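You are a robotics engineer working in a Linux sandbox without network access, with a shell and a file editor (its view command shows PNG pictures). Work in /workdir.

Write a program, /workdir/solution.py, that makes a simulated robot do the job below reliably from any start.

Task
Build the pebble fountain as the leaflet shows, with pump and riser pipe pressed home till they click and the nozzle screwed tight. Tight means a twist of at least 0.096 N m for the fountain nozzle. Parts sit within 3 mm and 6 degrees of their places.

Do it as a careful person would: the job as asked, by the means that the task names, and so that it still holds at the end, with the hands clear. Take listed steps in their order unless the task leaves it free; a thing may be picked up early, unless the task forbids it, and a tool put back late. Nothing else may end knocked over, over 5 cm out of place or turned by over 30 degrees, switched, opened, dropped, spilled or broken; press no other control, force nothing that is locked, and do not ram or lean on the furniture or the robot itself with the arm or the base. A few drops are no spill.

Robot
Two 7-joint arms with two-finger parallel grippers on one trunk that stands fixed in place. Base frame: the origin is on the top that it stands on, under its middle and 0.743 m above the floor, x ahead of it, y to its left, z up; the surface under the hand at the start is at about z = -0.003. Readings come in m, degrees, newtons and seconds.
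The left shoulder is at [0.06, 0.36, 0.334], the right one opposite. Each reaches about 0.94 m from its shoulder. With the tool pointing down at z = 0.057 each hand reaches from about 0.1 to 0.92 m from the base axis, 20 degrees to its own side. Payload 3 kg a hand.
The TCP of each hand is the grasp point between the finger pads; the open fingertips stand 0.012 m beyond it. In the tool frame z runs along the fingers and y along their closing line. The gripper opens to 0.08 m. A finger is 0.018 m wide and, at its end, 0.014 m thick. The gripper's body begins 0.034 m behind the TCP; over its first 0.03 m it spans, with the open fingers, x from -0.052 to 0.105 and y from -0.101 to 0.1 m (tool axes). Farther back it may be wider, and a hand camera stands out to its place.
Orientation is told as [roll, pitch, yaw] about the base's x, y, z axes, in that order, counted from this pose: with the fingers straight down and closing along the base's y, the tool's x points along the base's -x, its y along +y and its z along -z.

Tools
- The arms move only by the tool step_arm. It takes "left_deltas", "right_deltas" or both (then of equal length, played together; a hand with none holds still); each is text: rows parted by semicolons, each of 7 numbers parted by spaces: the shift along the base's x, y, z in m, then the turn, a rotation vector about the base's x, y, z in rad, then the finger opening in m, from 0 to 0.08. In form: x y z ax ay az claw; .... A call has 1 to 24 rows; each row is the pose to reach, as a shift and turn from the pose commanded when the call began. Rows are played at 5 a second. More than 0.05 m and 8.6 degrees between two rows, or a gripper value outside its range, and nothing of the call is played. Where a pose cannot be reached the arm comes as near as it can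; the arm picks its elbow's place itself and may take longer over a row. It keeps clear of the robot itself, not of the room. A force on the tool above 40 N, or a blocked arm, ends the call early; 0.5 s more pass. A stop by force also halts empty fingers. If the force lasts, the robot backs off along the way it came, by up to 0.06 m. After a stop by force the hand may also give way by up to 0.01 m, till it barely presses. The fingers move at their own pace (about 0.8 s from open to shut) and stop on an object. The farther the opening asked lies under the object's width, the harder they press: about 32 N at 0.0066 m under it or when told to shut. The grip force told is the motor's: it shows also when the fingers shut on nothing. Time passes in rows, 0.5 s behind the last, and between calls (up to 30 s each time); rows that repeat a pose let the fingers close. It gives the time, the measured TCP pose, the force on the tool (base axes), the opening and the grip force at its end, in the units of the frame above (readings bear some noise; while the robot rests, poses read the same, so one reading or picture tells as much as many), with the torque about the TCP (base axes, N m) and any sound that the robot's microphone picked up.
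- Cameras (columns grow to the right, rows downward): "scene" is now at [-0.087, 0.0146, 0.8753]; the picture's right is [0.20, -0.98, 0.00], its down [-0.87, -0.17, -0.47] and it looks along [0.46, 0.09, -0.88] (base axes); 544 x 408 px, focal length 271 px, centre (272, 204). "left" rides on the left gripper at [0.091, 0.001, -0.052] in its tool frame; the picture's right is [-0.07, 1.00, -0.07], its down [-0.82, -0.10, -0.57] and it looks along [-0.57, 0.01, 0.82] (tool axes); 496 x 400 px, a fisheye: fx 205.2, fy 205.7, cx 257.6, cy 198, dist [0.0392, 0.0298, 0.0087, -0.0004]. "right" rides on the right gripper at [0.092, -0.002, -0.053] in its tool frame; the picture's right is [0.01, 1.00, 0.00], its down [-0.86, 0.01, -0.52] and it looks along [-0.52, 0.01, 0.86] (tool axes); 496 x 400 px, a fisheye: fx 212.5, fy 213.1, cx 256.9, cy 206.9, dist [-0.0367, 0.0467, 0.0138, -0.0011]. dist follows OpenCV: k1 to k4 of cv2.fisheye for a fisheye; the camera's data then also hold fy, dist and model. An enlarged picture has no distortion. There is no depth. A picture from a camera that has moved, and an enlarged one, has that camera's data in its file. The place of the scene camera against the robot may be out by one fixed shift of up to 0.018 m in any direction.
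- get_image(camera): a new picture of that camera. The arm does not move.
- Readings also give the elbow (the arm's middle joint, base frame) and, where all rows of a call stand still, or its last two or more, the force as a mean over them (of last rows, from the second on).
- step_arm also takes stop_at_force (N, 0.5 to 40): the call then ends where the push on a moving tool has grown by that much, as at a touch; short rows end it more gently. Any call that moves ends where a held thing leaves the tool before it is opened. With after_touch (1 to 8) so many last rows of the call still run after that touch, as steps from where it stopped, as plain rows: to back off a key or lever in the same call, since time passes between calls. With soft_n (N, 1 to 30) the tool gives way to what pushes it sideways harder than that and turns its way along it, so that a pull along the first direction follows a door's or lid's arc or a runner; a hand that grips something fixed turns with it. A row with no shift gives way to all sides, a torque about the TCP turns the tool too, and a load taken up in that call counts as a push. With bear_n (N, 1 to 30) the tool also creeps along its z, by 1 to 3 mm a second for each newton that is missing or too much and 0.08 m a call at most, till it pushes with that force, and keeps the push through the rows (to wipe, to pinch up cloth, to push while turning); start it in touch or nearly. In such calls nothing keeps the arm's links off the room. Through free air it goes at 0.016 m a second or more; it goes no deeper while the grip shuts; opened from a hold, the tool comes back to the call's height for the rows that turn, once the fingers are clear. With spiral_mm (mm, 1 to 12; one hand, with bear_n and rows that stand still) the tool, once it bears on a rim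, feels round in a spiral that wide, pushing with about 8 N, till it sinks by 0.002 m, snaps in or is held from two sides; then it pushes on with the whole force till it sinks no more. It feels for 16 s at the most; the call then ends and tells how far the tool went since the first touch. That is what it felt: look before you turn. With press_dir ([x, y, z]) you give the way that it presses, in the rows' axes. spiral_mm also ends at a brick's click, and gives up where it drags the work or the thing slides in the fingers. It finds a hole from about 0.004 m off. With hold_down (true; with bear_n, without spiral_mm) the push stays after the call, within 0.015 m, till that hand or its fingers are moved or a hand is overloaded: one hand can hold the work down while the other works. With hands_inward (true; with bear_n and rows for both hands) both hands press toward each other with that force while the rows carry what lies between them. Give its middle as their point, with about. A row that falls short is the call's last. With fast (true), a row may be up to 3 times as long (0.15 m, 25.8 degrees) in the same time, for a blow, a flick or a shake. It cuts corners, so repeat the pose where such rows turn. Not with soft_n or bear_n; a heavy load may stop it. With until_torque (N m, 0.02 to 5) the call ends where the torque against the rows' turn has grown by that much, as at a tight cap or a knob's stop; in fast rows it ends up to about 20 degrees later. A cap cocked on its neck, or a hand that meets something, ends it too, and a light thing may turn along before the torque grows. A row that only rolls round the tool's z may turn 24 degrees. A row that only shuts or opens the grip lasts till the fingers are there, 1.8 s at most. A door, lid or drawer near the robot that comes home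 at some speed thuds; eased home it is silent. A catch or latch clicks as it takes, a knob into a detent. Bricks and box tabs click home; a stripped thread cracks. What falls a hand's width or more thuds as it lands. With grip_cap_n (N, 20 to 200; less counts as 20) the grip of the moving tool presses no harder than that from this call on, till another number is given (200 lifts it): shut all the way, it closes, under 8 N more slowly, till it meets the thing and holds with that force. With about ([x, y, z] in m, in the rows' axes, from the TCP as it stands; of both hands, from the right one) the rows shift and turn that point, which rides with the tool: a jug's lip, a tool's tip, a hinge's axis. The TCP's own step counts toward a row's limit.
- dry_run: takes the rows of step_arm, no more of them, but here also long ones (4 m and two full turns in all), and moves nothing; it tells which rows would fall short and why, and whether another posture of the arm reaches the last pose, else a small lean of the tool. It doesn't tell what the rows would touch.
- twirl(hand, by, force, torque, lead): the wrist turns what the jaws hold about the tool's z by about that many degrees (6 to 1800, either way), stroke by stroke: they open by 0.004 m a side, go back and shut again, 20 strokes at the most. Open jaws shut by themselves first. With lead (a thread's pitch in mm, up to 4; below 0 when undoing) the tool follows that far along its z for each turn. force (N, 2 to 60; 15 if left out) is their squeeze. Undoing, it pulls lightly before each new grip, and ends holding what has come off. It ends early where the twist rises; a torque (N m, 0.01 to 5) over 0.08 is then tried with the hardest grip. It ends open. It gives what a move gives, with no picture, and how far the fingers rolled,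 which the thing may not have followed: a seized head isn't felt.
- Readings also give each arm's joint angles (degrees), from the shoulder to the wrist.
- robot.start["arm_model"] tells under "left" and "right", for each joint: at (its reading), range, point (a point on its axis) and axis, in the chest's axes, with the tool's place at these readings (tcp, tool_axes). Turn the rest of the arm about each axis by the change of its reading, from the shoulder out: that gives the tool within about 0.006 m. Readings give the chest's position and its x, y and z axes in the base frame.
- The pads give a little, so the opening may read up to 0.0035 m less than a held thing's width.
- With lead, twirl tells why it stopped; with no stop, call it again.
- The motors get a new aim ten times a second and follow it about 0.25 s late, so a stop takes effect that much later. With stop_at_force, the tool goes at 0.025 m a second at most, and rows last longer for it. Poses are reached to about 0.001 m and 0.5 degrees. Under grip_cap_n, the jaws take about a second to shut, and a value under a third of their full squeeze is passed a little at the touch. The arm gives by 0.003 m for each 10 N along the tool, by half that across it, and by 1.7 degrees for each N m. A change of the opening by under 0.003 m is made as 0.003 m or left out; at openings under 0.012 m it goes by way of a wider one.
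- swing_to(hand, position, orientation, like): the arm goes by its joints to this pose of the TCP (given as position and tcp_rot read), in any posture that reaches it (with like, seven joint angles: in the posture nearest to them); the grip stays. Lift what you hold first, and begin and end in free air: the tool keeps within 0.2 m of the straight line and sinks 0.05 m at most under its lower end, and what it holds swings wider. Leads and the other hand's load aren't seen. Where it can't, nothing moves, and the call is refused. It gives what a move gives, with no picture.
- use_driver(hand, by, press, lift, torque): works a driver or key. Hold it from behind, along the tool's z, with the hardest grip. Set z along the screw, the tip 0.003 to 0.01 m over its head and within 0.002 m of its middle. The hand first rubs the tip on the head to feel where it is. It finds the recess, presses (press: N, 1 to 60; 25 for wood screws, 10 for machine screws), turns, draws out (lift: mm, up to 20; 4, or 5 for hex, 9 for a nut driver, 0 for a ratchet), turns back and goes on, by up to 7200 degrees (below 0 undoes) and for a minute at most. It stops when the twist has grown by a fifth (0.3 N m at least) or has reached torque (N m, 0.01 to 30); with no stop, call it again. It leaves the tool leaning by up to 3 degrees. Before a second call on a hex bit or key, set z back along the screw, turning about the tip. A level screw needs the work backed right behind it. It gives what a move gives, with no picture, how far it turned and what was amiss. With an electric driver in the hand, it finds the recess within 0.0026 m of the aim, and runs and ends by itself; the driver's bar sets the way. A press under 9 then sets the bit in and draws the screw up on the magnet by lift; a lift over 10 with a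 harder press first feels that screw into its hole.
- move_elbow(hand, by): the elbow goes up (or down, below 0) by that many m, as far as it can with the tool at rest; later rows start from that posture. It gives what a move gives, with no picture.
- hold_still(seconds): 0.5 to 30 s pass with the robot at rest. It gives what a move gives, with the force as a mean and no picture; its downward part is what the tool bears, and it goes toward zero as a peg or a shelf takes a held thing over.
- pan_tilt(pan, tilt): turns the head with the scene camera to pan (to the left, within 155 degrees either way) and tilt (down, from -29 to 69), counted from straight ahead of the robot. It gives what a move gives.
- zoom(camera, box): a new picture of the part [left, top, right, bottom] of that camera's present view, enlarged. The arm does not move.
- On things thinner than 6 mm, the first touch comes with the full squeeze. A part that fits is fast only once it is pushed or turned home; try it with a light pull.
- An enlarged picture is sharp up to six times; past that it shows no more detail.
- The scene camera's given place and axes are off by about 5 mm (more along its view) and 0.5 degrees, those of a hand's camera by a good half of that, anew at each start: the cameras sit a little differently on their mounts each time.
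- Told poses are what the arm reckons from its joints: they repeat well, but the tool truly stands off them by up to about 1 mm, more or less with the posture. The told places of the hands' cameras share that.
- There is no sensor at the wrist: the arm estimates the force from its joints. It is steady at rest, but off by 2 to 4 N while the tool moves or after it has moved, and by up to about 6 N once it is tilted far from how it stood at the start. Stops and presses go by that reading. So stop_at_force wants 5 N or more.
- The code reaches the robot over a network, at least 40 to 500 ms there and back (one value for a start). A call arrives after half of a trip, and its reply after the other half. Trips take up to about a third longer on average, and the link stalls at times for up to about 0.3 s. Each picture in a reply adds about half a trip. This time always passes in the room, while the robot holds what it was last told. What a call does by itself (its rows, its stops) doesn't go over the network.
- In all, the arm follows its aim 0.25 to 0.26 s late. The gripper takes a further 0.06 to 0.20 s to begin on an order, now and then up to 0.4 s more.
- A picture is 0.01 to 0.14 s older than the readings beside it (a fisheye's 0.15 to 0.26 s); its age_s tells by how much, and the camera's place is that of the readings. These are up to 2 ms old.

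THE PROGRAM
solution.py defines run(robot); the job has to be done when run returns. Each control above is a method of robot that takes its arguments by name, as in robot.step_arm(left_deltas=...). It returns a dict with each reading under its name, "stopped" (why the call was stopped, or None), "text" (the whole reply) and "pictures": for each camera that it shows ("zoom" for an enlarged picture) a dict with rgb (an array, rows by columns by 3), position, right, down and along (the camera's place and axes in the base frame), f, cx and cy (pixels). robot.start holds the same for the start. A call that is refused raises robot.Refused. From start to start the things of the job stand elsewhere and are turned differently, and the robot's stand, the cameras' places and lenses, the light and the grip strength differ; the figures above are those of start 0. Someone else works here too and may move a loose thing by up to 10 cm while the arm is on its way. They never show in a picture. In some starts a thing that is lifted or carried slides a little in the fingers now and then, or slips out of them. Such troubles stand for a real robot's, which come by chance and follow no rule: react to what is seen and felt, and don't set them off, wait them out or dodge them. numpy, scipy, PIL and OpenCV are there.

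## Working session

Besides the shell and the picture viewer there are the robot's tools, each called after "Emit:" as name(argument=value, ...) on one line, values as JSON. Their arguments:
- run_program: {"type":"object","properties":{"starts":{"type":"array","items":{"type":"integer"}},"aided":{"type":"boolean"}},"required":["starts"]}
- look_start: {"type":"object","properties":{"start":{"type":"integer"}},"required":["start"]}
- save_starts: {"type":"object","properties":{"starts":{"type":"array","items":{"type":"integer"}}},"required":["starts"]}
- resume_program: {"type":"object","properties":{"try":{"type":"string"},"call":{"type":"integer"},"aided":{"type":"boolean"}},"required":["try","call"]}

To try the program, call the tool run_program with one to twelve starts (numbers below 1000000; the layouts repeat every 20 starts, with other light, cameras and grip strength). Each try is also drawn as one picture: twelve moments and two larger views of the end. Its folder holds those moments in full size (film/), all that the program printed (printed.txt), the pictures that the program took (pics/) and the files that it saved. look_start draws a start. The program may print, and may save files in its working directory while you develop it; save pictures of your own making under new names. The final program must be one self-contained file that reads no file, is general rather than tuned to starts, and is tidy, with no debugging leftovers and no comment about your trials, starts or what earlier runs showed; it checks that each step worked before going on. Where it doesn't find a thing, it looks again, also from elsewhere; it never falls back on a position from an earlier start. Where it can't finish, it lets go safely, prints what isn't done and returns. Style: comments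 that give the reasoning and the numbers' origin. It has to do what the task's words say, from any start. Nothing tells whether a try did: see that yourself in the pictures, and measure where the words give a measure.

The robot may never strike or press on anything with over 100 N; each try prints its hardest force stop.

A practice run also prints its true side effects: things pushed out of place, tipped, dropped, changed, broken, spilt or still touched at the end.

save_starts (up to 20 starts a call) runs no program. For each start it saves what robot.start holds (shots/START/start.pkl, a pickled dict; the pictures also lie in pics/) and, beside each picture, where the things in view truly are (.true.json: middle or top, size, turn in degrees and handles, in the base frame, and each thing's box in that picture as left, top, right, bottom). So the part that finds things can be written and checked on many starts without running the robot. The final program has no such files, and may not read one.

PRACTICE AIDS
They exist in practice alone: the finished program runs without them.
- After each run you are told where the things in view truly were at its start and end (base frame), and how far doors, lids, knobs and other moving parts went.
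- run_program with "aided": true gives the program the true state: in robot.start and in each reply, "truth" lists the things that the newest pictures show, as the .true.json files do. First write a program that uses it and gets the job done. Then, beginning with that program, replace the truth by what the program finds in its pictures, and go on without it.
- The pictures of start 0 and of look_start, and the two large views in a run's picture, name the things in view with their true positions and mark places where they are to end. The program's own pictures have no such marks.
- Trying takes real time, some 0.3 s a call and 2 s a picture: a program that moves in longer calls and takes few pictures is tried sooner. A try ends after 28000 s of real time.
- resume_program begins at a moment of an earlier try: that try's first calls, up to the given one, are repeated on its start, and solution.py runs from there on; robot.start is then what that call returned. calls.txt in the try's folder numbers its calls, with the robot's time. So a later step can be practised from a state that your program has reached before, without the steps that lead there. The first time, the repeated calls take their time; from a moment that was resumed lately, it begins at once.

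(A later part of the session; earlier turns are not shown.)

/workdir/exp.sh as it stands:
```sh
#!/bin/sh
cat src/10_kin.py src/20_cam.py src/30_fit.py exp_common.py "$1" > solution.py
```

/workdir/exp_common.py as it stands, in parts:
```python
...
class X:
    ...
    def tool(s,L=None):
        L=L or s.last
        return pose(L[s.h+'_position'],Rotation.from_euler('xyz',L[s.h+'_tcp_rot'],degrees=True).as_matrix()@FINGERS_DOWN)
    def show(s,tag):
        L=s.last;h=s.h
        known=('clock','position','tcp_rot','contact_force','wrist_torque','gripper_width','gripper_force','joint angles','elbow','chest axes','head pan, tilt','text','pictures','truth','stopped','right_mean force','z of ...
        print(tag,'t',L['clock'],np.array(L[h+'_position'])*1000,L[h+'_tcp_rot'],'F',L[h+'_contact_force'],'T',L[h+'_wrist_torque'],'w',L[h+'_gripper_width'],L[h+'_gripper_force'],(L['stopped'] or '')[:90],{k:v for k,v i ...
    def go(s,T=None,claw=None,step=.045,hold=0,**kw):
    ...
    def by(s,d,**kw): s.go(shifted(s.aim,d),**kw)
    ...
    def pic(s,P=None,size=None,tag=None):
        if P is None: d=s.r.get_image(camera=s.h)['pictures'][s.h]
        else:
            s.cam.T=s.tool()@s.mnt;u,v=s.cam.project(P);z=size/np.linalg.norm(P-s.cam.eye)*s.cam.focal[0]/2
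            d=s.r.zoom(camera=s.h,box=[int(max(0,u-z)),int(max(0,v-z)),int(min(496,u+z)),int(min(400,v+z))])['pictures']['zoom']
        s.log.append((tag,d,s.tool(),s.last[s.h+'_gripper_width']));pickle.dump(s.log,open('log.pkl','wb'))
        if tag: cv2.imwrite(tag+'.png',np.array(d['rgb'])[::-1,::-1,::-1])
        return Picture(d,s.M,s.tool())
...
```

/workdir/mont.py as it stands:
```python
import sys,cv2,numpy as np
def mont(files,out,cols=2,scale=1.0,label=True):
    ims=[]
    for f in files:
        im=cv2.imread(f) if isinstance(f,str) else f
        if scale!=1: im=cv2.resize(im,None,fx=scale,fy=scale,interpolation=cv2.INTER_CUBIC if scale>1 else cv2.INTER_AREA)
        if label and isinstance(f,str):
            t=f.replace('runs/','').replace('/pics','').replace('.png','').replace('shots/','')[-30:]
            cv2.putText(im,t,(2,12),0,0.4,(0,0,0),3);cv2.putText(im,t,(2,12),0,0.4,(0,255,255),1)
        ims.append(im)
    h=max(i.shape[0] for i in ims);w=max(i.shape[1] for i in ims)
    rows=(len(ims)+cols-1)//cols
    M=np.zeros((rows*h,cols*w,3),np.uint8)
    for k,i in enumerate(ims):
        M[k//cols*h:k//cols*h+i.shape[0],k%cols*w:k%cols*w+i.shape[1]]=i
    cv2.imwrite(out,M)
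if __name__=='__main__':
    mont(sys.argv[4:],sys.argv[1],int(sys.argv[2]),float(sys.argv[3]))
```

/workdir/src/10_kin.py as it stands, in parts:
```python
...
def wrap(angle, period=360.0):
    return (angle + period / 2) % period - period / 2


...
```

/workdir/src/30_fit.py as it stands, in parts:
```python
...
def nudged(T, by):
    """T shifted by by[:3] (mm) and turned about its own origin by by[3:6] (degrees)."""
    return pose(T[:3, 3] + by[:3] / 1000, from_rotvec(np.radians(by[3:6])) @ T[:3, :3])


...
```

Emit:
resume_program(try="016_start20", call=121)

```text
start 20: the program ran to its end; ended at 434 s after 28 calls; force stops 0; side effects: none; picture: runs/018_start20/film.png
truly, at the start (base frame, m): fountain basin middle [0.407, 0.142, 0.028], turned -100.0 degrees; filter cartridge middle [0.433, 0.315, 0.014], turned -65.0 degrees; filter cartridge middle [0.247, 0.255, 0.014], turned 7.0 degrees; fountain deck middle [0.295, 0.474, 0.007], turned -22.0 degrees; candle cup middle [0.118, -0.174, 0.004], turned -132.0 degrees; tea light middle [0.478, -0.278, 0.005], turned -15.0 degrees; candle cup middle [0.297, -0.242, 0.004], turned 72.0 degrees; tea light middle [0.246, 0.032, 0.005], turned 12.0 degrees; grey pebble middle [0.361, -0.14, 0.006], turned 149.0 degrees; spacer ring middle [0.495, 0.598, 0.003], turned -51.0 degrees; red pebble middle [0.183, -0.261, 0.006], turned -8.0 degrees; spacer ring middle [0.652, 0.47, 0.003], turned 73.0 degrees; white pebble middle [0.506, -0.077, 0.006], turned 171.0 degrees; spacer ring middle [0.679, 0.259, 0.003], turned 88.0 degrees; black pebble middle [0.519, 0.063, 0.006], turned -14.0 degrees; spacer ring middle [0.287, 0.141, 0.003], turned -160.0 degrees
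truly, at the end (base frame, m): fountain basin middle [0.407, 0.142, 0.028], turned -100.0 degrees; filter cartridge middle [0.4, 0.104, 0.023], turned -100.0 degrees; filter cartridge middle [0.247, 0.255, 0.014], turned 7.0 degrees; fountain deck middle [0.407, 0.141, 0.059], turned -100.0 degrees; candle cup middle [0.118, -0.174, 0.004], turned -132.0 degrees; tea light middle [0.478, -0.278, 0.005], turned -15.0 degrees; candle cup middle [0.297, -0.242, 0.004], turned 72.0 degrees; tea light middle [0.246, 0.032, 0.005], turned 12.0 degrees; grey pebble middle [0.406, 0.143, 0.078], turned 83.0 degrees; red pebble middle [0.183, -0.261, 0.006], turned -8.0 degrees; spacer ring middle [0.652, 0.47, 0.003], turned 73.0 degrees; white pebble middle [0.506, -0.077, 0.006], turned 171.0 degrees; spacer ring middle [0.407, 0.141, 0.092], turned 178.0 degrees; black pebble middle [0.519, 0.063, 0.006], turned -14.0 degrees; spacer ring middle [0.287, 0.141, 0.003], turned -160.0 degrees; yellow pebble middle [0.379, -0.317, 0.005], turned 85.0 degrees
  fit nozzle_0 [535.12 157.95  -3.11] -0.0 [ 0.12 -0.05 -0.11  0.    0.   -0.  ] 0.95
grip t 274.0 [536.8 158.3  13.6] [-0.1, 40.0, -10.2] F [0.1, 0.8, 2.7] T [0.02, -0.21, 0.18] w 0.0241 40.3  {}
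lift t 276.2 [537.4 158.   53.5] [-0.1, 40.0, -10.2] F [0.7, 0.6, 0.4] T [0.0, -0.05, 0.05] w 0.0241 40.1  {}
  fit nozzle_1 [535.66 158.19  38.02] 0.0 [-0.06  0.55  1.23  0.3   0.29 -0.  ] 0.8
touch t 289.9 [407.7 140.7 221.7] [-0.4, 39.8, -70.2] F [-0.7, 0.7, 3.9] T [-0.28, -0.08, 0.27] w 0.0241 39.9 stopped in row 7 (left hand): the force on the tool changed by as much as was asked; the c {}
[407.6  140.55 224.79]
  fit nozzle_set [406.42 142.45 205.85] -0.0 [-0.54  0.22 -0.36 -0.03  0.12 -0.  ] 0.84
twirl t 346.5 [406.6 142.  216.9] [0.2, -0.2, 139.8] F [-1.3, -0.4, 1.8] T [0.07, -0.27, 0.06] w 0.0383 0.0  {'fingers rolled': 720.0, 'strokes': 5}
None
  fit nozzle_tw0 [407.27 141.58 203.22] 0.0 [ 0.67 -0.42  0.32 -0.17 -0.04  0.  ] 0.83
twirl t 398.1 [407.4 142.  214.5] [-0.3, -0.4, 139.0] F [-0.4, -0.4, 0.8] T [0.05, -0.05, 0.12] w 0.0383 0.0  {'fingers rolled': 720.0, 'strokes': 5}
None
  fit nozzle_tw1 [407.27 141.68 200.92] -0.0 [-0.13 -0.32  0.42 -0.15  0.01  0.  ] 0.85
twirl t 433.2 [406.9 142.  213. ] [0.2, 0.4, -15.7] F [-0.3, -0.9, 1.2] T [0.17, -0.19, 0.03] w 0.0386 0.1 the twist at the wrist rose to the torque asked for {'fingers rolled': 209.0, 'strokes': 4}
the twist at the wrist rose to the torque asked for
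  fit nozzle_tw2 [406.56 142.5  200.28] -0.0 [-0.34  0.5   1.28 -0.05  0.02 -0.  ] 0.84
```

```bash
cd /workdir && R=runs/018_start20; tail -8 $R/calls.txt; python3 mont.py tmp/b.png 4 .7 $R/nozzle_[0ost]*.png; ls $R $R/film; cat $R/printed.txt | tail -3 | cut -c1-300
```

```text
142 300.5 s zoom
143 303.2 s step_arm
144 346.5 s twirl
145 347.0 s zoom
146 398.1 s twirl
147 398.7 s zoom
148 433.2 s twirl
149 433.7 s zoom
runs/018_start20:
calls.txt
film
film.png
log.pkl
nozzle_0.png
nozzle_1.png
nozzle_held.png
nozzle_over.png
nozzle_set.png
nozzle_tw0.png
nozzle_tw1.png
nozzle_tw2.png
pics
printed.txt
solution.py

runs/018_start20/film:
00_258s.png
01_274s.png
02_274s.png
03_290s.png
04_290s.png
05_346s.png
06_346s.png
07_398s.png
08_398s.png
09_433s.png
10_433s.png
11_434s.png
twirl t 433.2 [406.9 142.  213. ] [0.2, 0.4, -15.7] F [-0.3, -0.9, 1.2] T [0.17, -0.19, 0.03] w 0.0386 0.1 the twist at the wrist rose to the torque asked for {'fingers rolled': 209.0, 'strokes': 4}
the twist at the wrist rose to the torque asked for
  fit nozzle_tw2 [406.56 142.5  200.28] -0.0 [-0.34  0.5   1.28 -0.05  0.02 -0.  ] 0.84
```

View /workdir/tmp/b.png

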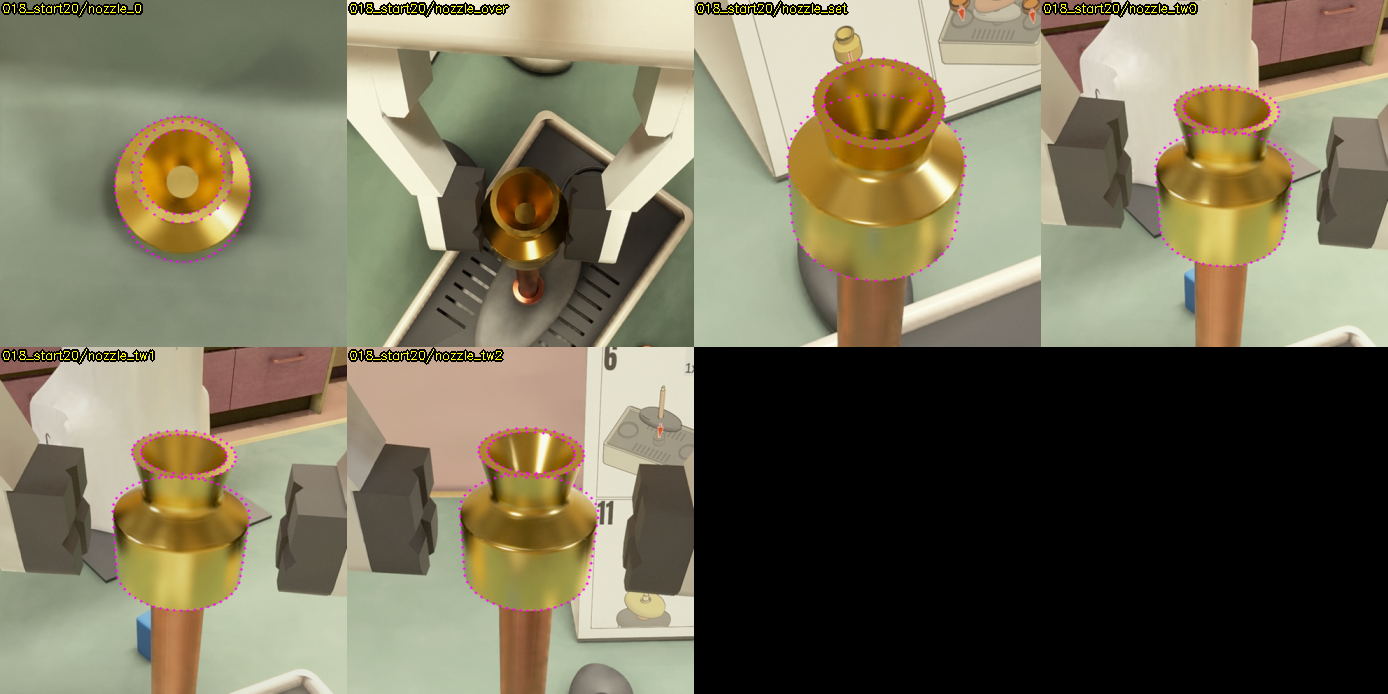

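```bash
cd /workdir
cat > e3.py <<'EOF'
def run(robot):
    x=X(robot);x.claw=.04
    def roll(a):
        x.go(nudged(x.aim,np.array([0,0,0,0,0,-a])),hold=2);return (x.last['left_tcp_rot'][2],x.last['left_wrist_torque'][2])+((x.last['heard'],) if 'heard' in x.last else ())
    x.by([0,0,.001])
    print([roll(2) for i in range(6)]);print([roll(-2) for i in range(6)]);print([roll(2) for i in range(2)])
    x.go(claw=0,hold=6);x.show('grip')
    print([roll(1) for i in range(10)]);print([roll(3) for i in range(25)])
    x.pic(tag='end')
EOF
./exp.sh e3.py
```

```text
(no output)
```

Emit:
resume_program(try="018_start20", call=149)

```text
start 20: the program ran to its end; ended at 517 s after 52 calls; force stops 0; side effects: tf spout is still touched; picture: runs/019_start20/film.png
truly, at the start (base frame, m): fountain basin middle [0.407, 0.142, 0.028], turned -100.0 degrees; filter cartridge middle [0.433, 0.315, 0.014], turned -65.0 degrees; filter cartridge middle [0.247, 0.255, 0.014], turned 7.0 degrees; fountain deck middle [0.295, 0.474, 0.007], turned -22.0 degrees; candle cup middle [0.118, -0.174, 0.004], turned -132.0 degrees; tea light middle [0.478, -0.278, 0.005], turned -15.0 degrees; candle cup middle [0.297, -0.242, 0.004], turned 72.0 degrees; tea light middle [0.246, 0.032, 0.005], turned 12.0 degrees; grey pebble middle [0.361, -0.14, 0.006], turned 149.0 degrees; spacer ring middle [0.495, 0.598, 0.003], turned -51.0 degrees; red pebble middle [0.183, -0.261, 0.006], turned -8.0 degrees; spacer ring middle [0.652, 0.47, 0.003], turned 73.0 degrees; white pebble middle [0.506, -0.077, 0.006], turned 171.0 degrees; spacer ring middle [0.679, 0.259, 0.003], turned 88.0 degrees; black pebble middle [0.519, 0.063, 0.006], turned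 -14.0 degrees; spacer ring middle [0.287, 0.141, 0.003], turned -160.0 degrees
truly, at the end (base frame, m): fountain basin middle [0.407, 0.142, 0.028], turned -100.0 degrees; filter cartridge middle [0.247, 0.255, 0.014], turned 7.0 degrees; fountain deck middle [0.407, 0.141, 0.059], turned -100.0 degrees; candle cup middle [0.118, -0.174, 0.004], turned -132.0 degrees; tea light middle [0.478, -0.278, 0.005], turned -15.0 degrees; candle cup middle [0.297, -0.242, 0.004], turned 72.0 degrees; tea light middle [0.246, 0.032, 0.005], turned 12.0 degrees; grey pebble middle [0.406, 0.143, 0.078], turned 83.0 degrees; red pebble middle [0.183, -0.261, 0.006], turned -8.0 degrees; white pebble middle [0.506, -0.077, 0.006], turned 171.0 degrees; spacer ring middle [0.407, 0.141, 0.092], turned 178.0 degrees; black pebble middle [0.519, 0.063, 0.006], turned -14.0 degrees; spacer ring middle [0.287, 0.141, 0.003], turned -160.0 degrees; yellow pebble middle [0.379, -0.317, 0.005], turned 85.0 degrees; riser pipe middle [0.407, 0.142, 0.122], turned -159.0 degrees; fountain nozzle middle [0.407, 0.141, 0.212], turned 13.0 degrees
[(-17.7, 0.15), (-19.5, 0.07), (-21.5, 0.07), (-23.5, 0.14), (-25.4, 0.15), (-27.7, -0.09)]
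[(-25.6, -0.02), (-23.7, 0.03), (-21.7, -0.05), (-19.7, -0.01), (-17.9, 0.08), (-15.6, 0.24)]
[(-17.6, 0.12), (-19.6, 0.13)]
grip t 460.3 [407.1 141.8 213.7] [0.1, 0.3, -19.6] F [-0.5, -0.6, 1.9] T [0.11, 0.08, 0.13] w 0.0241 39.6  {}
[(-20.6, 0.17), (-21.6, 0.15), (-22.5, 0.16), (-23.5, 0.12), (-24.4, 0.11), (-25.4, 0.17), (-26.7, 0.11), (-27.6, 0.14), (-28.6, 0.14), (-29.6, 0.12)]
[(-32.6, 0.0), (-35.6, 0.08), (-38.7, 0.1), (-41.5, -0.04), (-44.6, -0.02), (-47.6, 0.12), (-50.4, 0.13), (-53.4, 0.15), (-56.6, 0.3), (-59.6, 0.16), (-62.4, 0.24), (-65.6, 0.01), (-68.5, 0.09), (-71.8, -0.02), (-74.5, 0.18), (-77.6, 0.05), (-80.3, 0.14), (-83.4, 0.07), (-86.8, 0.06), (-89.5, 0.18), (-92.5, 0.24), (-95.4, 0.04), (-98.7, -0.04), (-101.6, 0.25), (-104.4, 0.21)]
```

```bash
cd /workdir && cat > e3.py <<'EOF'
def run(robot):
    x=X(robot);x.claw=.04
    def tr():
        r=robot.get_image(camera='left')
        return [(t['name'][-6:],t['yaw'],t['centre'][2])+tuple((k,v) for k,v in t.items() if k not in('name','centre','size','yaw','tilt','foot_top_z','box')) for t in r['truth'] if 'pipe' in t['name'] or 'nozz' in t['name']]
    def tz():
        r=robot.zoom(camera='left',box=[230,290,290,350])
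        return [(t['name'][-6:],t['yaw'],t['centre'][2])+tuple((k,v) for k,v in t.items() if k not in('name','centre','size','yaw','tilt','foot_top_z','box')) for t in r['truth'] if 'pipe' in t['name'] or 'nozz' in t['name']]
    def roll(a):
        x.go(nudged(x.aim,np.array([0,0,0,0,0,-a])),hold=2);return (x.last['left_tcp_rot'][2],x.last['left_wrist_torque'][2])+((x.last['heard'],) if 'heard' in x.last else ())
    print(tz())
    x.by([0,0,.001])
    x.go(claw=0,hold=6);x.show('grip')
    for i in range(14): print(roll(10),tz())
EOF
./exp.sh e3.py
```

```text
(no output)
```

Emit:
resume_program(try="018_start20", call=149, aided=true)

```text
start 20: the program ran to its end; ended at 474 s after 31 calls; force stops 0; side effects: tf spout is still touched; picture: runs/020_start20/film.png
truly, at the start (base frame, m): fountain basin middle [0.407, 0.142, 0.028], turned -100.0 degrees; filter cartridge middle [0.433, 0.315, 0.014], turned -65.0 degrees; filter cartridge middle [0.247, 0.255, 0.014], turned 7.0 degrees; fountain deck middle [0.295, 0.474, 0.007], turned -22.0 degrees; candle cup middle [0.118, -0.174, 0.004], turned -132.0 degrees; tea light middle [0.478, -0.278, 0.005], turned -15.0 degrees; candle cup middle [0.297, -0.242, 0.004], turned 72.0 degrees; tea light middle [0.246, 0.032, 0.005], turned 12.0 degrees; grey pebble middle [0.361, -0.14, 0.006], turned 149.0 degrees; spacer ring middle [0.495, 0.598, 0.003], turned -51.0 degrees; red pebble middle [0.183, -0.261, 0.006], turned -8.0 degrees; spacer ring middle [0.652, 0.47, 0.003], turned 73.0 degrees; white pebble middle [0.506, -0.077, 0.006], turned 171.0 degrees; spacer ring middle [0.679, 0.259, 0.003], turned 88.0 degrees; black pebble middle [0.519, 0.063, 0.006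], turned -14.0 degrees; spacer ring middle [0.287, 0.141, 0.003], turned -160.0 degrees
truly, at the end (base frame, m): fountain basin middle [0.407, 0.142, 0.028], turned -100.0 degrees; filter cartridge middle [0.247, 0.255, 0.014], turned 7.0 degrees; fountain deck middle [0.407, 0.141, 0.059], turned -100.0 degrees; candle cup middle [0.118, -0.174, 0.004], turned -132.0 degrees; tea light middle [0.478, -0.278, 0.005], turned -15.0 degrees; candle cup middle [0.297, -0.242, 0.004], turned 72.0 degrees; tea light middle [0.246, 0.032, 0.005], turned 12.0 degrees; grey pebble middle [0.406, 0.143, 0.078], turned 83.0 degrees; spacer ring middle [0.495, 0.598, 0.003], turned -51.0 degrees; red pebble middle [0.183, -0.261, 0.006], turned -8.0 degrees; spacer ring middle [0.652, 0.47, 0.003], turned 73.0 degrees; white pebble middle [0.506, -0.077, 0.006], turned 171.0 degrees; spacer ring middle [0.407, 0.141, 0.092], turned 178.0 degrees; black pebble middle [0.519, 0.063, 0.006], turned -14.0 degrees; spacer ring middle [0.287, 0.141, 0.003], turned -160.0 degrees; yellow pebble middle [0.379, -0.317, 0.005], turned 85.0 degrees
[]
grip t 438.4 [407.2 142.  214. ] [0.2, 0.3, -15.7] F [0.4, -0.9, 0.9] T [0.22, -0.06, -0.07] w 0.0241 39.8  {}
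(-25.4, 0.03) []
(-35.7, 0.09) []
(-45.4, 0.11) []
(-55.4, -0.03) []
(-65.7, 0.19) []
(-75.7, 0.07) []
(-85.7, -0.03) []
(-95.4, 0.1) []
(-105.7, 0.07) []
(-115.3, 0.11) []
(-125.6, -0.02) []
(-135.6, 0.18) []
(-145.5, 0.1) []
(-155.5, 0.19) []
```

```bash
cd /workdir && python3 - <<'EOF'
s=open('exp_common.py').read()
s=s.replace("int(min(400,v+z))])['pictures']['zoom']\n        s.log","int(min(400,v+z))]);s.truth=d.get('truth');d=d['pictures']['zoom']\n        s.log")
open('exp_common.py','w').write(s)
EOF
cat > e3.py <<'EOF'
def run(robot):
    x=X(robot);x.claw=.04
    def tz():
        x.pic(x.tool()[:3,3]-[0,0,.03],.11)
        return [(t['name'][-6:],t['yaw'],t['centre'][2])+tuple((k,v) for k,v in t.items() if k not in('name','centre','size','yaw','tilt','foot_top_z','box')) for t in x.truth if 'pipe' in t['name'] or 'nozz' in t['name']]
    def roll(a):
        x.go(nudged(x.aim,np.array([0,0,0,0,0,-a])),hold=2);return (x.last['left_tcp_rot'][2],x.last['left_wrist_torque'][2])+((x.last['heard'],) if 'heard' in x.last else ())
    print(tz(),[t['name'] for t in x.truth])
    x.pic(x.tool()[:3,3],.03);print([t['name'] for t in x.truth])
    r=robot.pan_tilt(pan=150,tilt=-20);print([t['name'] for t in r['truth']])
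    r=robot.get_image(camera='scene');print([t['name'] for t in r['truth']])
    r=robot.get_image(camera='right');print([t['name'] for t in r['truth']])
    print(tz(),[t['name'] for t in x.truth])
EOF
./exp.sh e3.py
```

```text
(no output)
```

Emit:
resume_program(try="018_start20", call=149, aided=true)

```text
start 20: the program ran to its end; ended at 441 s after 6 calls; force stops 0; side effects: none; picture: runs/021_start20/film.png
truly, at the start (base frame, m): fountain basin middle [0.407, 0.142, 0.028], turned -100.0 degrees; filter cartridge middle [0.433, 0.315, 0.014], turned -65.0 degrees; filter cartridge middle [0.247, 0.255, 0.014], turned 7.0 degrees; fountain deck middle [0.295, 0.474, 0.007], turned -22.0 degrees; candle cup middle [0.118, -0.174, 0.004], turned -132.0 degrees; tea light middle [0.478, -0.278, 0.005], turned -15.0 degrees; candle cup middle [0.297, -0.242, 0.004], turned 72.0 degrees; tea light middle [0.246, 0.032, 0.005], turned 12.0 degrees; grey pebble middle [0.361, -0.14, 0.006], turned 149.0 degrees; spacer ring middle [0.495, 0.598, 0.003], turned -51.0 degrees; red pebble middle [0.183, -0.261, 0.006], turned -8.0 degrees; spacer ring middle [0.652, 0.47, 0.003], turned 73.0 degrees; white pebble middle [0.506, -0.077, 0.006], turned 171.0 degrees; spacer ring middle [0.679, 0.259, 0.003], turned 88.0 degrees; black pebble middle [0.519, 0.063, 0.006], turned -14.0 degrees; spacer ring middle [0.287, 0.141, 0.003], turned -160.0 degrees
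truly, at the end (base frame, m): fountain basin middle [0.407, 0.142, 0.028], turned -100.0 degrees; filter cartridge middle [0.247, 0.255, 0.014], turned 7.0 degrees; fountain deck middle [0.407, 0.141, 0.059], turned -100.0 degrees; candle cup middle [0.118, -0.174, 0.004], turned -132.0 degrees; tea light middle [0.478, -0.278, 0.005], turned -15.0 degrees; candle cup middle [0.297, -0.242, 0.004], turned 72.0 degrees; tea light middle [0.246, 0.032, 0.005], turned 12.0 degrees; grey pebble middle [0.406, 0.143, 0.078], turned 83.0 degrees; spacer ring middle [0.495, 0.598, 0.003], turned -51.0 degrees; red pebble middle [0.183, -0.261, 0.006], turned -8.0 degrees; spacer ring middle [0.652, 0.47, 0.003], turned 73.0 degrees; white pebble middle [0.506, -0.077, 0.006], turned 171.0 degrees; spacer ring middle [0.407, 0.141, 0.092], turned 178.0 degrees; black pebble middle [0.519, 0.063, 0.006], turned -14.0 degrees; spacer ring middle [0.287, 0.141, 0.003], turned -160.0 degrees; yellow pebble middle [0.379, -0.317, 0.005], turned 85.0 degrees
[] ['fountain basin', 'filter cartridge', 'fountain deck', 'candle cup', 'tea light', 'candle cup', 'tea light', 'grey pebble', 'spacer ring', 'red pebble', 'spacer ring', 'white pebble', 'spacer ring', 'black pebble', 'spacer ring', 'yellow pebble']
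['fountain basin', 'filter cartridge', 'fountain deck', 'candle cup', 'tea light', 'candle cup', 'tea light', 'grey pebble', 'spacer ring', 'red pebble', 'spacer ring', 'white pebble', 'spacer ring', 'black pebble', 'spacer ring', 'yellow pebble']
['fountain basin', 'filter cartridge', 'fountain deck', 'candle cup', 'tea light', 'candle cup', 'tea light', 'grey pebble', 'spacer ring', 'red pebble', 'spacer ring', 'white pebble', 'spacer ring', 'black pebble', 'spacer ring', 'yellow pebble']
['fountain basin', 'filter cartridge', 'fountain deck', 'candle cup', 'tea light', 'candle cup', 'tea light', 'grey pebble', 'spacer ring', 'red pebble', 'spacer ring', 'white pebble', 'spacer ring', 'black pebble', 'spacer ring', 'yellow pebble']
['fountain basin', 'filter cartridge', 'fountain deck', 'candle cup', 'tea light', 'candle cup', 'tea light', 'grey pebble', 'spacer ring', 'red pebble', 'spacer ring', 'white pebble', 'spacer ring', 'black pebble', 'spacer ring', 'yellow pebble']
[] ['fountain basin', 'filter cartridge', 'fountain deck', 'candle cup', 'tea light', 'candle cup', 'tea light', 'grey pebble', 'spacer ring', 'red pebble', 'spacer ring', 'white pebble', 'spacer ring', 'black pebble', 'spacer ring', 'yellow pebble']
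```

```bash
cd /workdir && cat > e3.py <<'EOF'
def run(robot):
    x=X(robot);x.claw=.04
    def tz(r):
        return [(t['name'][-6:],t['yaw'],t['centre'][2])+tuple((k,v) for k,v in t.items() if k not in('name','centre','size','yaw','tilt','foot_top_z','box')) for t in r['truth'] if 'pipe' in t['name'] or 'nozz' in t['name']],len(r['truth'])
    def roll(a):
        x.go(nudged(x.aim,np.array([0,0,0,0,0,-a])),hold=2);return (x.last['left_tcp_rot'][2],x.last['left_wrist_torque'][2])+((x.last['heard'],) if 'heard' in x.last else ())
    robot.pan_tilt(pan=150,tilt=-20)
    for c in('scene','right','left'): print(tz(robot.get_image(camera=c)))
    x.by([0,0,.001])
    x.go(claw=0,hold=6);x.show('grip')
    for i in range(14): print(roll(10),tz(robot.get_image(camera='left')))
EOF
./exp.sh e3.py
```

```text
(no output)
```

Emit:
resume_program(try="018_start20", call=149, aided=true)

```text
start 20: the program ran to its end; ended at 478 s after 34 calls; force stops 0; side effects: tf spout is still touched; picture: runs/022_start20/film.png
truly, at the start (base frame, m): fountain basin middle [0.407, 0.142, 0.028], turned -100.0 degrees; filter cartridge middle [0.433, 0.315, 0.014], turned -65.0 degrees; filter cartridge middle [0.247, 0.255, 0.014], turned 7.0 degrees; fountain deck middle [0.295, 0.474, 0.007], turned -22.0 degrees; candle cup middle [0.118, -0.174, 0.004], turned -132.0 degrees; tea light middle [0.478, -0.278, 0.005], turned -15.0 degrees; candle cup middle [0.297, -0.242, 0.004], turned 72.0 degrees; tea light middle [0.246, 0.032, 0.005], turned 12.0 degrees; grey pebble middle [0.361, -0.14, 0.006], turned 149.0 degrees; spacer ring middle [0.495, 0.598, 0.003], turned -51.0 degrees; red pebble middle [0.183, -0.261, 0.006], turned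 -8.0 degrees; spacer ring middle [0.652, 0.47, 0.003], turned 73.0 degrees; white pebble middle [0.506, -0.077, 0.006], turned 171.0 degrees; spacer ring middle [0.679, 0.259, 0.003], turned 88.0 degrees; black pebble middle [0.519, 0.063, 0.006], turned -14.0 degrees; spacer ring middle [0.287, 0.141, 0.003], turned -160.0 degrees
truly, at the end (base frame, m): fountain basin middle [0.407, 0.142, 0.028], turned -100.0 degrees; filter cartridge middle [0.247, 0.255, 0.014], turned 7.0 degrees; fountain deck middle [0.407, 0.141, 0.059], turned -100.0 degrees; candle cup middle [0.118, -0.174, 0.004], turned -132.0 degrees; tea light middle [0.478, -0.278, 0.005], turned -15.0 degrees; candle cup middle [0.297, -0.242, 0.004], turned 72.0 degrees; tea light middle [0.246, 0.032, 0.005], turned 12.0 degrees; grey pebble middle [0.406, 0.143, 0.078], turned 83.0 degrees; red pebble middle [0.183, -0.261, 0.006], turned -8.0 degrees; white pebble middle [0.506, -0.077, 0.006], turned 171.0 degrees; spacer ring middle [0.407, 0.141, 0.092], turned 178.0 degrees; black pebble middle [0.519, 0.063, 0.006], turned -14.0 degrees; spacer ring middle [0.287, 0.141, 0.003], turned -160.0 degrees; yellow pebble middle [0.379, -0.317, 0.005], turned 85.0 degrees; riser pipe middle [0.407, 0.142, 0.122], turned -152.0 degrees; fountain nozzle middle [0.407, 0.142, 0.212], turned 19.0 degrees
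([], 16)
([], 16)
([], 16)
grip t 442.8 [407.1 142.  214. ] [0.1, 0.3, -15.7] F [-0.1, -0.6, 0.7] T [0.16, -0.04, 0.02] w 0.0241 39.8  {}
(-25.6, -0.02) ([('r pipe', -93.0, 0.122)], 16)
(-35.6, -0.04) ([('r pipe', -97.0, 0.122)], 16)
(-45.6, 0.03) ([('r pipe', -102.0, 0.122)], 16)
(-55.6, 0.06) ([('r pipe', -106.0, 0.122)], 16)
(-65.5, 0.25) ([('r pipe', -111.0, 0.122), ('nozzle', 61.0, 0.212)], 16)
(-75.5, -0.01) ([('r pipe', -116.0, 0.122), ('nozzle', 55.0, 0.212)], 16)
(-85.7, 0.09) ([('r pipe', -121.0, 0.122), ('nozzle', 51.0, 0.212)], 16)
(-95.4, 0.16) ([('r pipe', -124.0, 0.122), ('nozzle', 48.0, 0.212)], 16)
(-105.7, 0.08) ([('r pipe', -129.0, 0.122), ('nozzle', 43.0, 0.212)], 16)
(-115.4, 0.17) ([('r pipe', -134.0, 0.122), ('nozzle', 38.0, 0.212)], 16)
(-125.5, 0.34) ([('r pipe', -138.0, 0.122), ('nozzle', 33.0, 0.212)], 16)
(-135.5, 0.09) ([('r pipe', -141.0, 0.122), ('nozzle', 30.0, 0.212)], 16)
(-145.7, 0.25) ([('r pipe', -147.0, 0.122), ('nozzle', 25.0, 0.212)], 16)
(-155.6, 0.18) ([('r pipe', -152.0, 0.122), ('nozzle', 19.0, 0.212)], 16)
```

```bash
cd /workdir && python3 - <<'EOF'
s=open('e3.py').read()
s=s[:s.index("    for i in range(14)")]+"""    for i in range(5): print(roll(10),tz(robot.get_image(camera='left')))
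    x.go(claw=.04,hold=6);print('open',tz(x.last))
    x.go(claw=0,hold=6)
    for u in (.15,.25,.4,.6):
        a=x.last['left_tcp_rot'][2]
        x.last=robot.step_arm(left_deltas=';'.join('0 0 0 0 0 %.5f 0'%np.radians(-j*1.) for j in range(1,21)),until_torque=u)
        print(u,round(x.last['left_tcp_rot'][2]-a,1),x.last['left_wrist_torque'][2],x.last['stopped'],x.last.get('heard'),tz(x.last))
        x.last=robot.hold_still(seconds=3);print('   ',x.last['left_tcp_rot'][2],x.last['left_wrist_torque'][2],tz(x.last))
    for u in (.06,.1,.15,.25,.4):
        a=x.last['left_tcp_rot'][2]
        x.last=robot.step_arm(left_deltas=';'.join('0 0 0 0 0 %.5f 0'%np.radians(j*1.) for j in range(1,21)),until_torque=u)
        print('back',u,round(x.last['left_tcp_rot'][2]-a,1),x.last['left_wrist_torque'][2],x.last['stopped'],x.last.get('heard'),tz(x.last))
"""
open('e3.py','w').write(s)
EOF
./exp.sh e3.py
```

```text
(no output)
```

Emit:
resume_program(try="018_start20", call=149, aided=true)

```text
start 20: the program ran to its end; ended at 516 s after 31 calls; force stops 0; side effects: tf spout is still touched; picture: runs/023_start20/film.png
truly, at the start (base frame, m): fountain basin middle [0.407, 0.142, 0.028], turned -100.0 degrees; filter cartridge middle [0.433, 0.315, 0.014], turned -65.0 degrees; filter cartridge middle [0.247, 0.255, 0.014], turned 7.0 degrees; fountain deck middle [0.295, 0.474, 0.007], turned -22.0 degrees; candle cup middle [0.118, -0.174, 0.004], turned -132.0 degrees; tea light middle [0.478, -0.278, 0.005], turned -15.0 degrees; candle cup middle [0.297, -0.242, 0.004], turned 72.0 degrees; tea light middle [0.246, 0.032, 0.005], turned 12.0 degrees; grey pebble middle [0.361, -0.14, 0.006], turned 149.0 degrees; spacer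 ring middle [0.495, 0.598, 0.003], turned -51.0 degrees; red pebble middle [0.183, -0.261, 0.006], turned -8.0 degrees; spacer ring middle [0.652, 0.47, 0.003], turned 73.0 degrees; white pebble middle [0.506, -0.077, 0.006], turned 171.0 degrees; spacer ring middle [0.679, 0.259, 0.003], turned 88.0 degrees; black pebble middle [0.519, 0.063, 0.006], turned -14.0 degrees; spacer ring middle [0.287, 0.141, 0.003], turned -160.0 degrees
truly, at the end (base frame, m): fountain basin middle [0.407, 0.142, 0.028], turned -100.0 degrees; filter cartridge middle [0.247, 0.255, 0.014], turned 7.0 degrees; fountain deck middle [0.407, 0.141, 0.059], turned -100.0 degrees; candle cup middle [0.118, -0.174, 0.004], turned -132.0 degrees; tea light middle [0.478, -0.278, 0.005], turned -15.0 degrees; candle cup middle [0.297, -0.242, 0.004], turned 72.0 degrees; tea light middle [0.246, 0.032, 0.005], turned 12.0 degrees; grey pebble middle [0.406, 0.143, 0.078], turned 83.0 degrees; red pebble middle [0.183, -0.261, 0.006], turned -8.0 degrees; white pebble middle [0.506, -0.077, 0.006], turned 171.0 degrees; spacer ring middle [0.407, 0.141, 0.092], turned 178.0 degrees; black pebble middle [0.519, 0.063, 0.006], turned -14.0 degrees; spacer ring middle [0.287, 0.141, 0.003], turned -160.0 degrees; yellow pebble middle [0.379, -0.317, 0.005], turned 85.0 degrees; riser pipe middle [0.407, 0.141, 0.122], turned -120.0 degrees; fountain nozzle middle [0.407, 0.141, 0.212], turned 52.0 degrees
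([], 16)
([], 16)
([], 16)
grip t 442.8 [407.1 142.  214. ] [0.1, 0.4, -15.7] F [-0.1, -0.6, 0.8] T [0.16, -0.04, 0.02] w 0.0241 39.9  {}
(-25.6, -0.02) ([('r pipe', -93.0, 0.122)], 16)
(-35.7, -0.04) ([('r pipe', -98.0, 0.122)], 16)
(-45.5, 0.02) ([('r pipe', -102.0, 0.122)], 16)
(-55.7, 0.09) ([('r pipe', -106.0, 0.122)], 16)
(-65.6, 0.23) ([('r pipe', -111.0, 0.122), ('nozzle', 61.0, 0.212)], 16)
open ([('r pipe', -111.0, 0.122), ('nozzle', 61.0, 0.212)], 16)
0.15 -1.5 0.07 stopped in row 3 (left hand): the torque grew by the amount asked; the commanded pose is now the measured one None ([('r pipe', -112.0, 0.122), ('nozzle', 59.0, 0.212)], 16)
    -67.0 0.09 ([('r pipe', -112.0, 0.122), ('nozzle', 59.0, 0.212)], 16)
0.25 -15.6 0.19 stopped in row 17 (left hand): the torque grew by the amount asked; the commanded pose is now the measured one None ([('r pipe', -128.0, 0.122), ('nozzle', 43.0, 0.212)], 16)
    -82.5 0.19 ([('r pipe', -128.0, 0.122), ('nozzle', 43.0, 0.212)], 16)
0.4 -20.2 0.12 None None ([('r pipe', -148.0, 0.122), ('nozzle', 23.0, 0.212)], 16)
    -102.7 0.13 ([('r pipe', -148.0, 0.122), ('nozzle', 23.0, 0.212)], 16)
0.6 -19.8 0.08 None None ([('r pipe', -168.0, 0.122), ('nozzle', 3.0, 0.212)], 16)
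    -122.5 0.09 ([('r pipe', -168.0, 0.122), ('nozzle', 3.0, 0.212)], 16)
back 0.06 0.3 0.1 stopped in row 2 (left hand): the torque grew by the amount asked; the commanded pose is now the measured one None ([('r pipe', -168.0, 0.122), ('nozzle', 3.0, 0.212)], 16)
back 0.1 1.3 0.06 stopped in row 3 (left hand): the torque grew by the amount asked; the commanded pose is now the measured one None ([('r pipe', -167.0, 0.122), ('nozzle', 5.0, 0.212)], 16)
back 0.15 8.5 -0.01 stopped in row 9 (left hand): the torque grew by the amount asked; the commanded pose is now the measured one None ([('r pipe', -158.0, 0.122), ('nozzle', 13.0, 0.212)], 16)
back 0.25 19.5 0.21 None None ([('r pipe', -140.0, 0.122), ('nozzle', 32.0, 0.212)], 16)
back 0.4 20.1 0.14 None None ([('r pipe', -120.0, 0.122), ('nozzle', 52.0, 0.212)], 16)
```

```bash
cd /workdir && python3 - <<'EOF'
s=open('e3.py').read()
s=s[:s.index("    for i in range(5)")]+"""    for u,d in ((.25,-5),(.4,-5),(.7,-5),(.25,5),(.4,5),(.7,5),(.25,-20),(.4,-20),(.4,20),(.4,-3),(.4,-2)):
        a=x.last['left_tcp_rot'][2]
        x.last=robot.step_arm(left_deltas=';'.join('0 0 0 0 0 %.5f 0'%np.radians(j*d) for j in range(1,1+40//abs(d))),until_torque=u)
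        print(u,d,round(wrap(x.last['left_tcp_rot'][2]-a),1),x.last['left_wrist_torque'][2],(x.last['stopped'] or '')[:18],x.last.get('heard'),tz(robot.get_image(camera='left')))
"""
s=s.replace("    x.by([0,0,.001])\n","    x.by([0,0,.001]);roll(50)\n")
open('e3.py','w').write(s)
EOF
./exp.sh e3.py
```

```text
(no output)
```

Emit:
resume_program(try="018_start20", call=149, aided=true)

```text
start 20: the program ran to its end; ended at 484 s after 29 calls; force stops 0; side effects: tf spout is still touched; picture: runs/024_start20/film.png
truly, at the start (base frame, m): fountain basin middle [0.407, 0.142, 0.028], turned -100.0 degrees; filter cartridge middle [0.433, 0.315, 0.014], turned -65.0 degrees; filter cartridge middle [0.247, 0.255, 0.014], turned 7.0 degrees; fountain deck middle [0.295, 0.474, 0.007], turned -22.0 degrees; candle cup middle [0.118, -0.174, 0.004], turned -132.0 degrees; tea light middle [0.478, -0.278, 0.005], turned -15.0 degrees; candle cup middle [0.297, -0.242, 0.004], turned 72.0 degrees; tea light middle [0.246, 0.032, 0.005], turned 12.0 degrees; grey pebble middle [0.361, -0.14, 0.006], turned 149.0 degrees; spacer ring middle [0.495, 0.598, 0.003], turned -51.0 degrees; red pebble middle [0.183, -0.261, 0.006], turned -8.0 degrees; spacer ring middle [0.652, 0.47, 0.003], turned 73.0 degrees; white pebble middle [0.506, -0.077, 0.006], turned 171.0 degrees; spacer ring middle [0.679, 0.259, 0.003], turned 88.0 degrees; black pebble middle [0.519, 0.063, 0.006], turned -14.0 degrees; spacer ring middle [0.287, 0.141, 0.003], turned -160.0 degrees
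truly, at the end (base frame, m): fountain basin middle [0.407, 0.142, 0.028], turned -100.0 degrees; filter cartridge middle [0.247, 0.255, 0.014], turned 7.0 degrees; fountain deck middle [0.407, 0.141, 0.059], turned -100.0 degrees; candle cup middle [0.118, -0.174, 0.004], turned -132.0 degrees; tea light middle [0.478, -0.278, 0.005], turned -15.0 degrees; candle cup middle [0.297, -0.242, 0.004], turned 72.0 degrees; tea light middle [0.246, 0.032, 0.005], turned 12.0 degrees; grey pebble middle [0.406, 0.143, 0.078], turned 83.0 degrees; spacer ring middle [0.495, 0.598, 0.003], turned -51.0 degrees; red pebble middle [0.183, -0.261, 0.006], turned -8.0 degrees; spacer ring middle [0.652, 0.47, 0.003], turned 73.0 degrees; white pebble middle [0.506, -0.077, 0.006], turned 171.0 degrees; spacer ring middle [0.407, 0.141, 0.092], turned 178.0 degrees; black pebble middle [0.519, 0.063, 0.006], turned -14.0 degrees; spacer ring middle [0.287, 0.141, 0.003], turned -160.0 degrees; yellow pebble middle [0.379, -0.317, 0.005], turned 85.0 degrees
([], 16)
([], 16)
([], 16)
grip t 445.7 [407.  141.9 213.8] [0.1, 0.4, -65.6] F [-0.5, -0.7, 2.5] T [0.05, -0.19, 0.17] w 0.0241 39.9  {}
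0.25 -5 -18.0 0.09 stopped in row 5 ( None ([('r pipe', -100.0, 0.122), ('nozzle', 72.0, 0.212)], 16)
0.4 -5 -40.1 0.1  None ([('r pipe', -125.0, 0.122), ('nozzle', 46.0, 0.212)], 16)
0.7 -5 -39.8 0.17  None ([('r pipe', -142.0, 0.122), ('nozzle', 29.0, 0.212)], 16)
0.25 5 6.1 0.1 stopped in row 3 ( None ([('r pipe', -140.0, 0.122), ('nozzle', 35.0, 0.212)], 16)
0.4 5 40.0 0.12  None ([('r pipe', -135.0, 0.122), ('nozzle', 75.0, 0.212)], 16)
0.7 5 39.7 0.1  None ([('r pipe', -135.0, 0.122), ('nozzle', 115.0, 0.212)], 16)
0.25 -20 -39.8 0.13  None ([('r pipe', -135.0, 0.122), ('nozzle', 75.0, 0.212)], 16)
0.4 -20 -39.8 0.3  None ([('r pipe', -137.0, 0.122), ('nozzle', 36.0, 0.212)], 16)
0.4 20 40.0 0.18  None ([('r pipe', -135.0, 0.122), ('nozzle', 75.0, 0.212)], 16)
0.4 -3 -39.2 0.26  None ([('r pipe', -145.0, 0.122), ('nozzle', 36.0, 0.212)], 16)
0.4 -2 -40.0 0.1  None ([], 16)
```

```bash
cd /workdir && python3 - <<'EOF'
s=open('e3.py').read()
s=s[:s.index("    x.by([0,0,.001])")]+"""    x.by([0,0,.001]);roll(60);A=x.aim
    for u in (.05,.08,.1,.13,.16,.2,.3,.5):
        x.go(claw=0,hold=6);x.go(nudged(A,np.array([0,0,0,0,0,72])));x.go(claw=.04,hold=4);x.go(A)
        a=tz(robot.get_image(camera='left'))
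        x.last=L=robot.twirl(hand='left',by=150,force=20,torque=u,lead=1.25);x.aim=x.tool();x.go(A,hold=2)
        print(u,a,L['stopped'],L['fingers rolled'],L['strokes'],L.get('heard'),tz(robot.get_image(camera='left')))
"""
open('e3.py','w').write(s)
EOF
./exp.sh e3.py
```

```text
(no output)
```

Emit:
resume_program(try="018_start20", call=149, aided=true)

```text
start 20: the program ran to its end; ended at 679 s after 70 calls; force stops 0; side effects: none; picture: runs/025_start20/film.png
truly, at the start (base frame, m): fountain basin middle [0.407, 0.142, 0.028], turned -100.0 degrees; filter cartridge middle [0.433, 0.315, 0.014], turned -65.0 degrees; filter cartridge middle [0.247, 0.255, 0.014], turned 7.0 degrees; fountain deck middle [0.295, 0.474, 0.007], turned -22.0 degrees; candle cup middle [0.118, -0.174, 0.004], turned -132.0 degrees; tea light middle [0.478, -0.278, 0.005], turned -15.0 degrees; candle cup middle [0.297, -0.242, 0.004], turned 72.0 degrees; tea light middle [0.246, 0.032, 0.005], turned 12.0 degrees; grey pebble middle [0.361, -0.14, 0.006], turned 149.0 degrees; spacer ring middle [0.495, 0.598, 0.003], turned -51.0 degrees; red pebble middle [0.183, -0.261, 0.006], turned -8.0 degrees; spacer ring middle [0.652, 0.47, 0.003], turned 73.0 degrees; white pebble middle [0.506, -0.077, 0.006], turned 171.0 degrees; spacer ring middle [0.679, 0.259, 0.003], turned 88.0 degrees; black pebble middle [0.519, 0.063, 0.006], turned -14.0 degrees; spacer ring middle [0.287, 0.141, 0.003], turned -160.0 degrees
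truly, at the end (base frame, m): fountain basin middle [0.407, 0.142, 0.028], turned -100.0 degrees; filter cartridge middle [0.247, 0.255, 0.014], turned 7.0 degrees; fountain deck middle [0.407, 0.141, 0.059], turned -100.0 degrees; candle cup middle [0.118, -0.174, 0.004], turned -132.0 degrees; tea light middle [0.478, -0.278, 0.005], turned -15.0 degrees; candle cup middle [0.297, -0.242, 0.004], turned 72.0 degrees; tea light middle [0.246, 0.032, 0.005], turned 12.0 degrees; grey pebble middle [0.406, 0.143, 0.078], turned 83.0 degrees; red pebble middle [0.183, -0.261, 0.006], turned -8.0 degrees; white pebble middle [0.506, -0.077, 0.006], turned 171.0 degrees; spacer ring middle [0.407, 0.141, 0.092], turned 178.0 degrees; black pebble middle [0.519, 0.063, 0.006], turned -14.0 degrees; spacer ring middle [0.287, 0.141, 0.003], turned -160.0 degrees; yellow pebble middle [0.379, -0.317, 0.005], turned 85.0 degrees; riser pipe middle [0.407, 0.142, 0.122], turned -119.0 degrees; fountain nozzle middle [0.407, 0.142, 0.212], turned 52.0 degrees
([], 16)
([], 16)
([], 16)
0.05 ([('r pipe', -86.0, 0.122), ('nozzle', 162.0, 0.212)], 16) the twist at the wrist rose to the torque asked for 42.0 2 None ([('r pipe', -87.0, 0.122), ('nozzle', 104.0, 0.212)], 16)
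0.08 ([('r pipe', -87.0, 0.122), ('nozzle', 176.0, 0.212)], 16) the twist at the wrist rose to the torque asked for 64.0 3 None ([('r pipe', -87.0, 0.122), ('nozzle', 103.0, 0.212)], 16)
0.1 ([('r pipe', -87.0, 0.122), ('nozzle', 176.0, 0.212)], 16) the twist at the wrist rose to the torque asked for 64.0 3 None ([('r pipe', -88.0, 0.122), ('nozzle', 100.0, 0.212)], 16)
0.13 ([('r pipe', -87.0, 0.122), ('nozzle', 172.0, 0.212)], 16) the twist at the wrist rose to the torque asked for 71.0 3 None ([('r pipe', -90.0, 0.122), ('nozzle', 94.0, 0.212)], 16)
0.16 ([('r pipe', -88.0, 0.122), ('nozzle', 166.0, 0.212)], 16) the twist at the wrist rose to the torque asked for 64.0 3 None ([('r pipe', -91.0, 0.122), ('nozzle', 85.0, 0.212)], 16)
0.2 ([('r pipe', -88.0, 0.122), ('nozzle', 157.0, 0.212)], 16) None 150.0 2 None ([('r pipe', -100.0, 0.122), ('nozzle', 71.0, 0.212)], 16)
0.3 ([('r pipe', -96.0, 0.122), ('nozzle', 143.0, 0.212)], 16) None 150.0 2 None ([('r pipe', -111.0, 0.122), ('nozzle', 60.0, 0.212)], 16)
0.5 ([('r pipe', -107.0, 0.122), ('nozzle', 132.0, 0.212)], 16) None 150.0 2 None ([('r pipe', -119.0, 0.122), ('nozzle', 52.0, 0.212)], 16)
```

```bash
cd /workdir
python3 - <<'EOF'
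import cv2
im=cv2.imread('runs/016_start20/film.png');print(im.shape)
h=im.shape[0];cv2.imwrite('tmp/b.png',im[int(h*.5):])
EOF
```

```text
(1000, 1280, 3)
```

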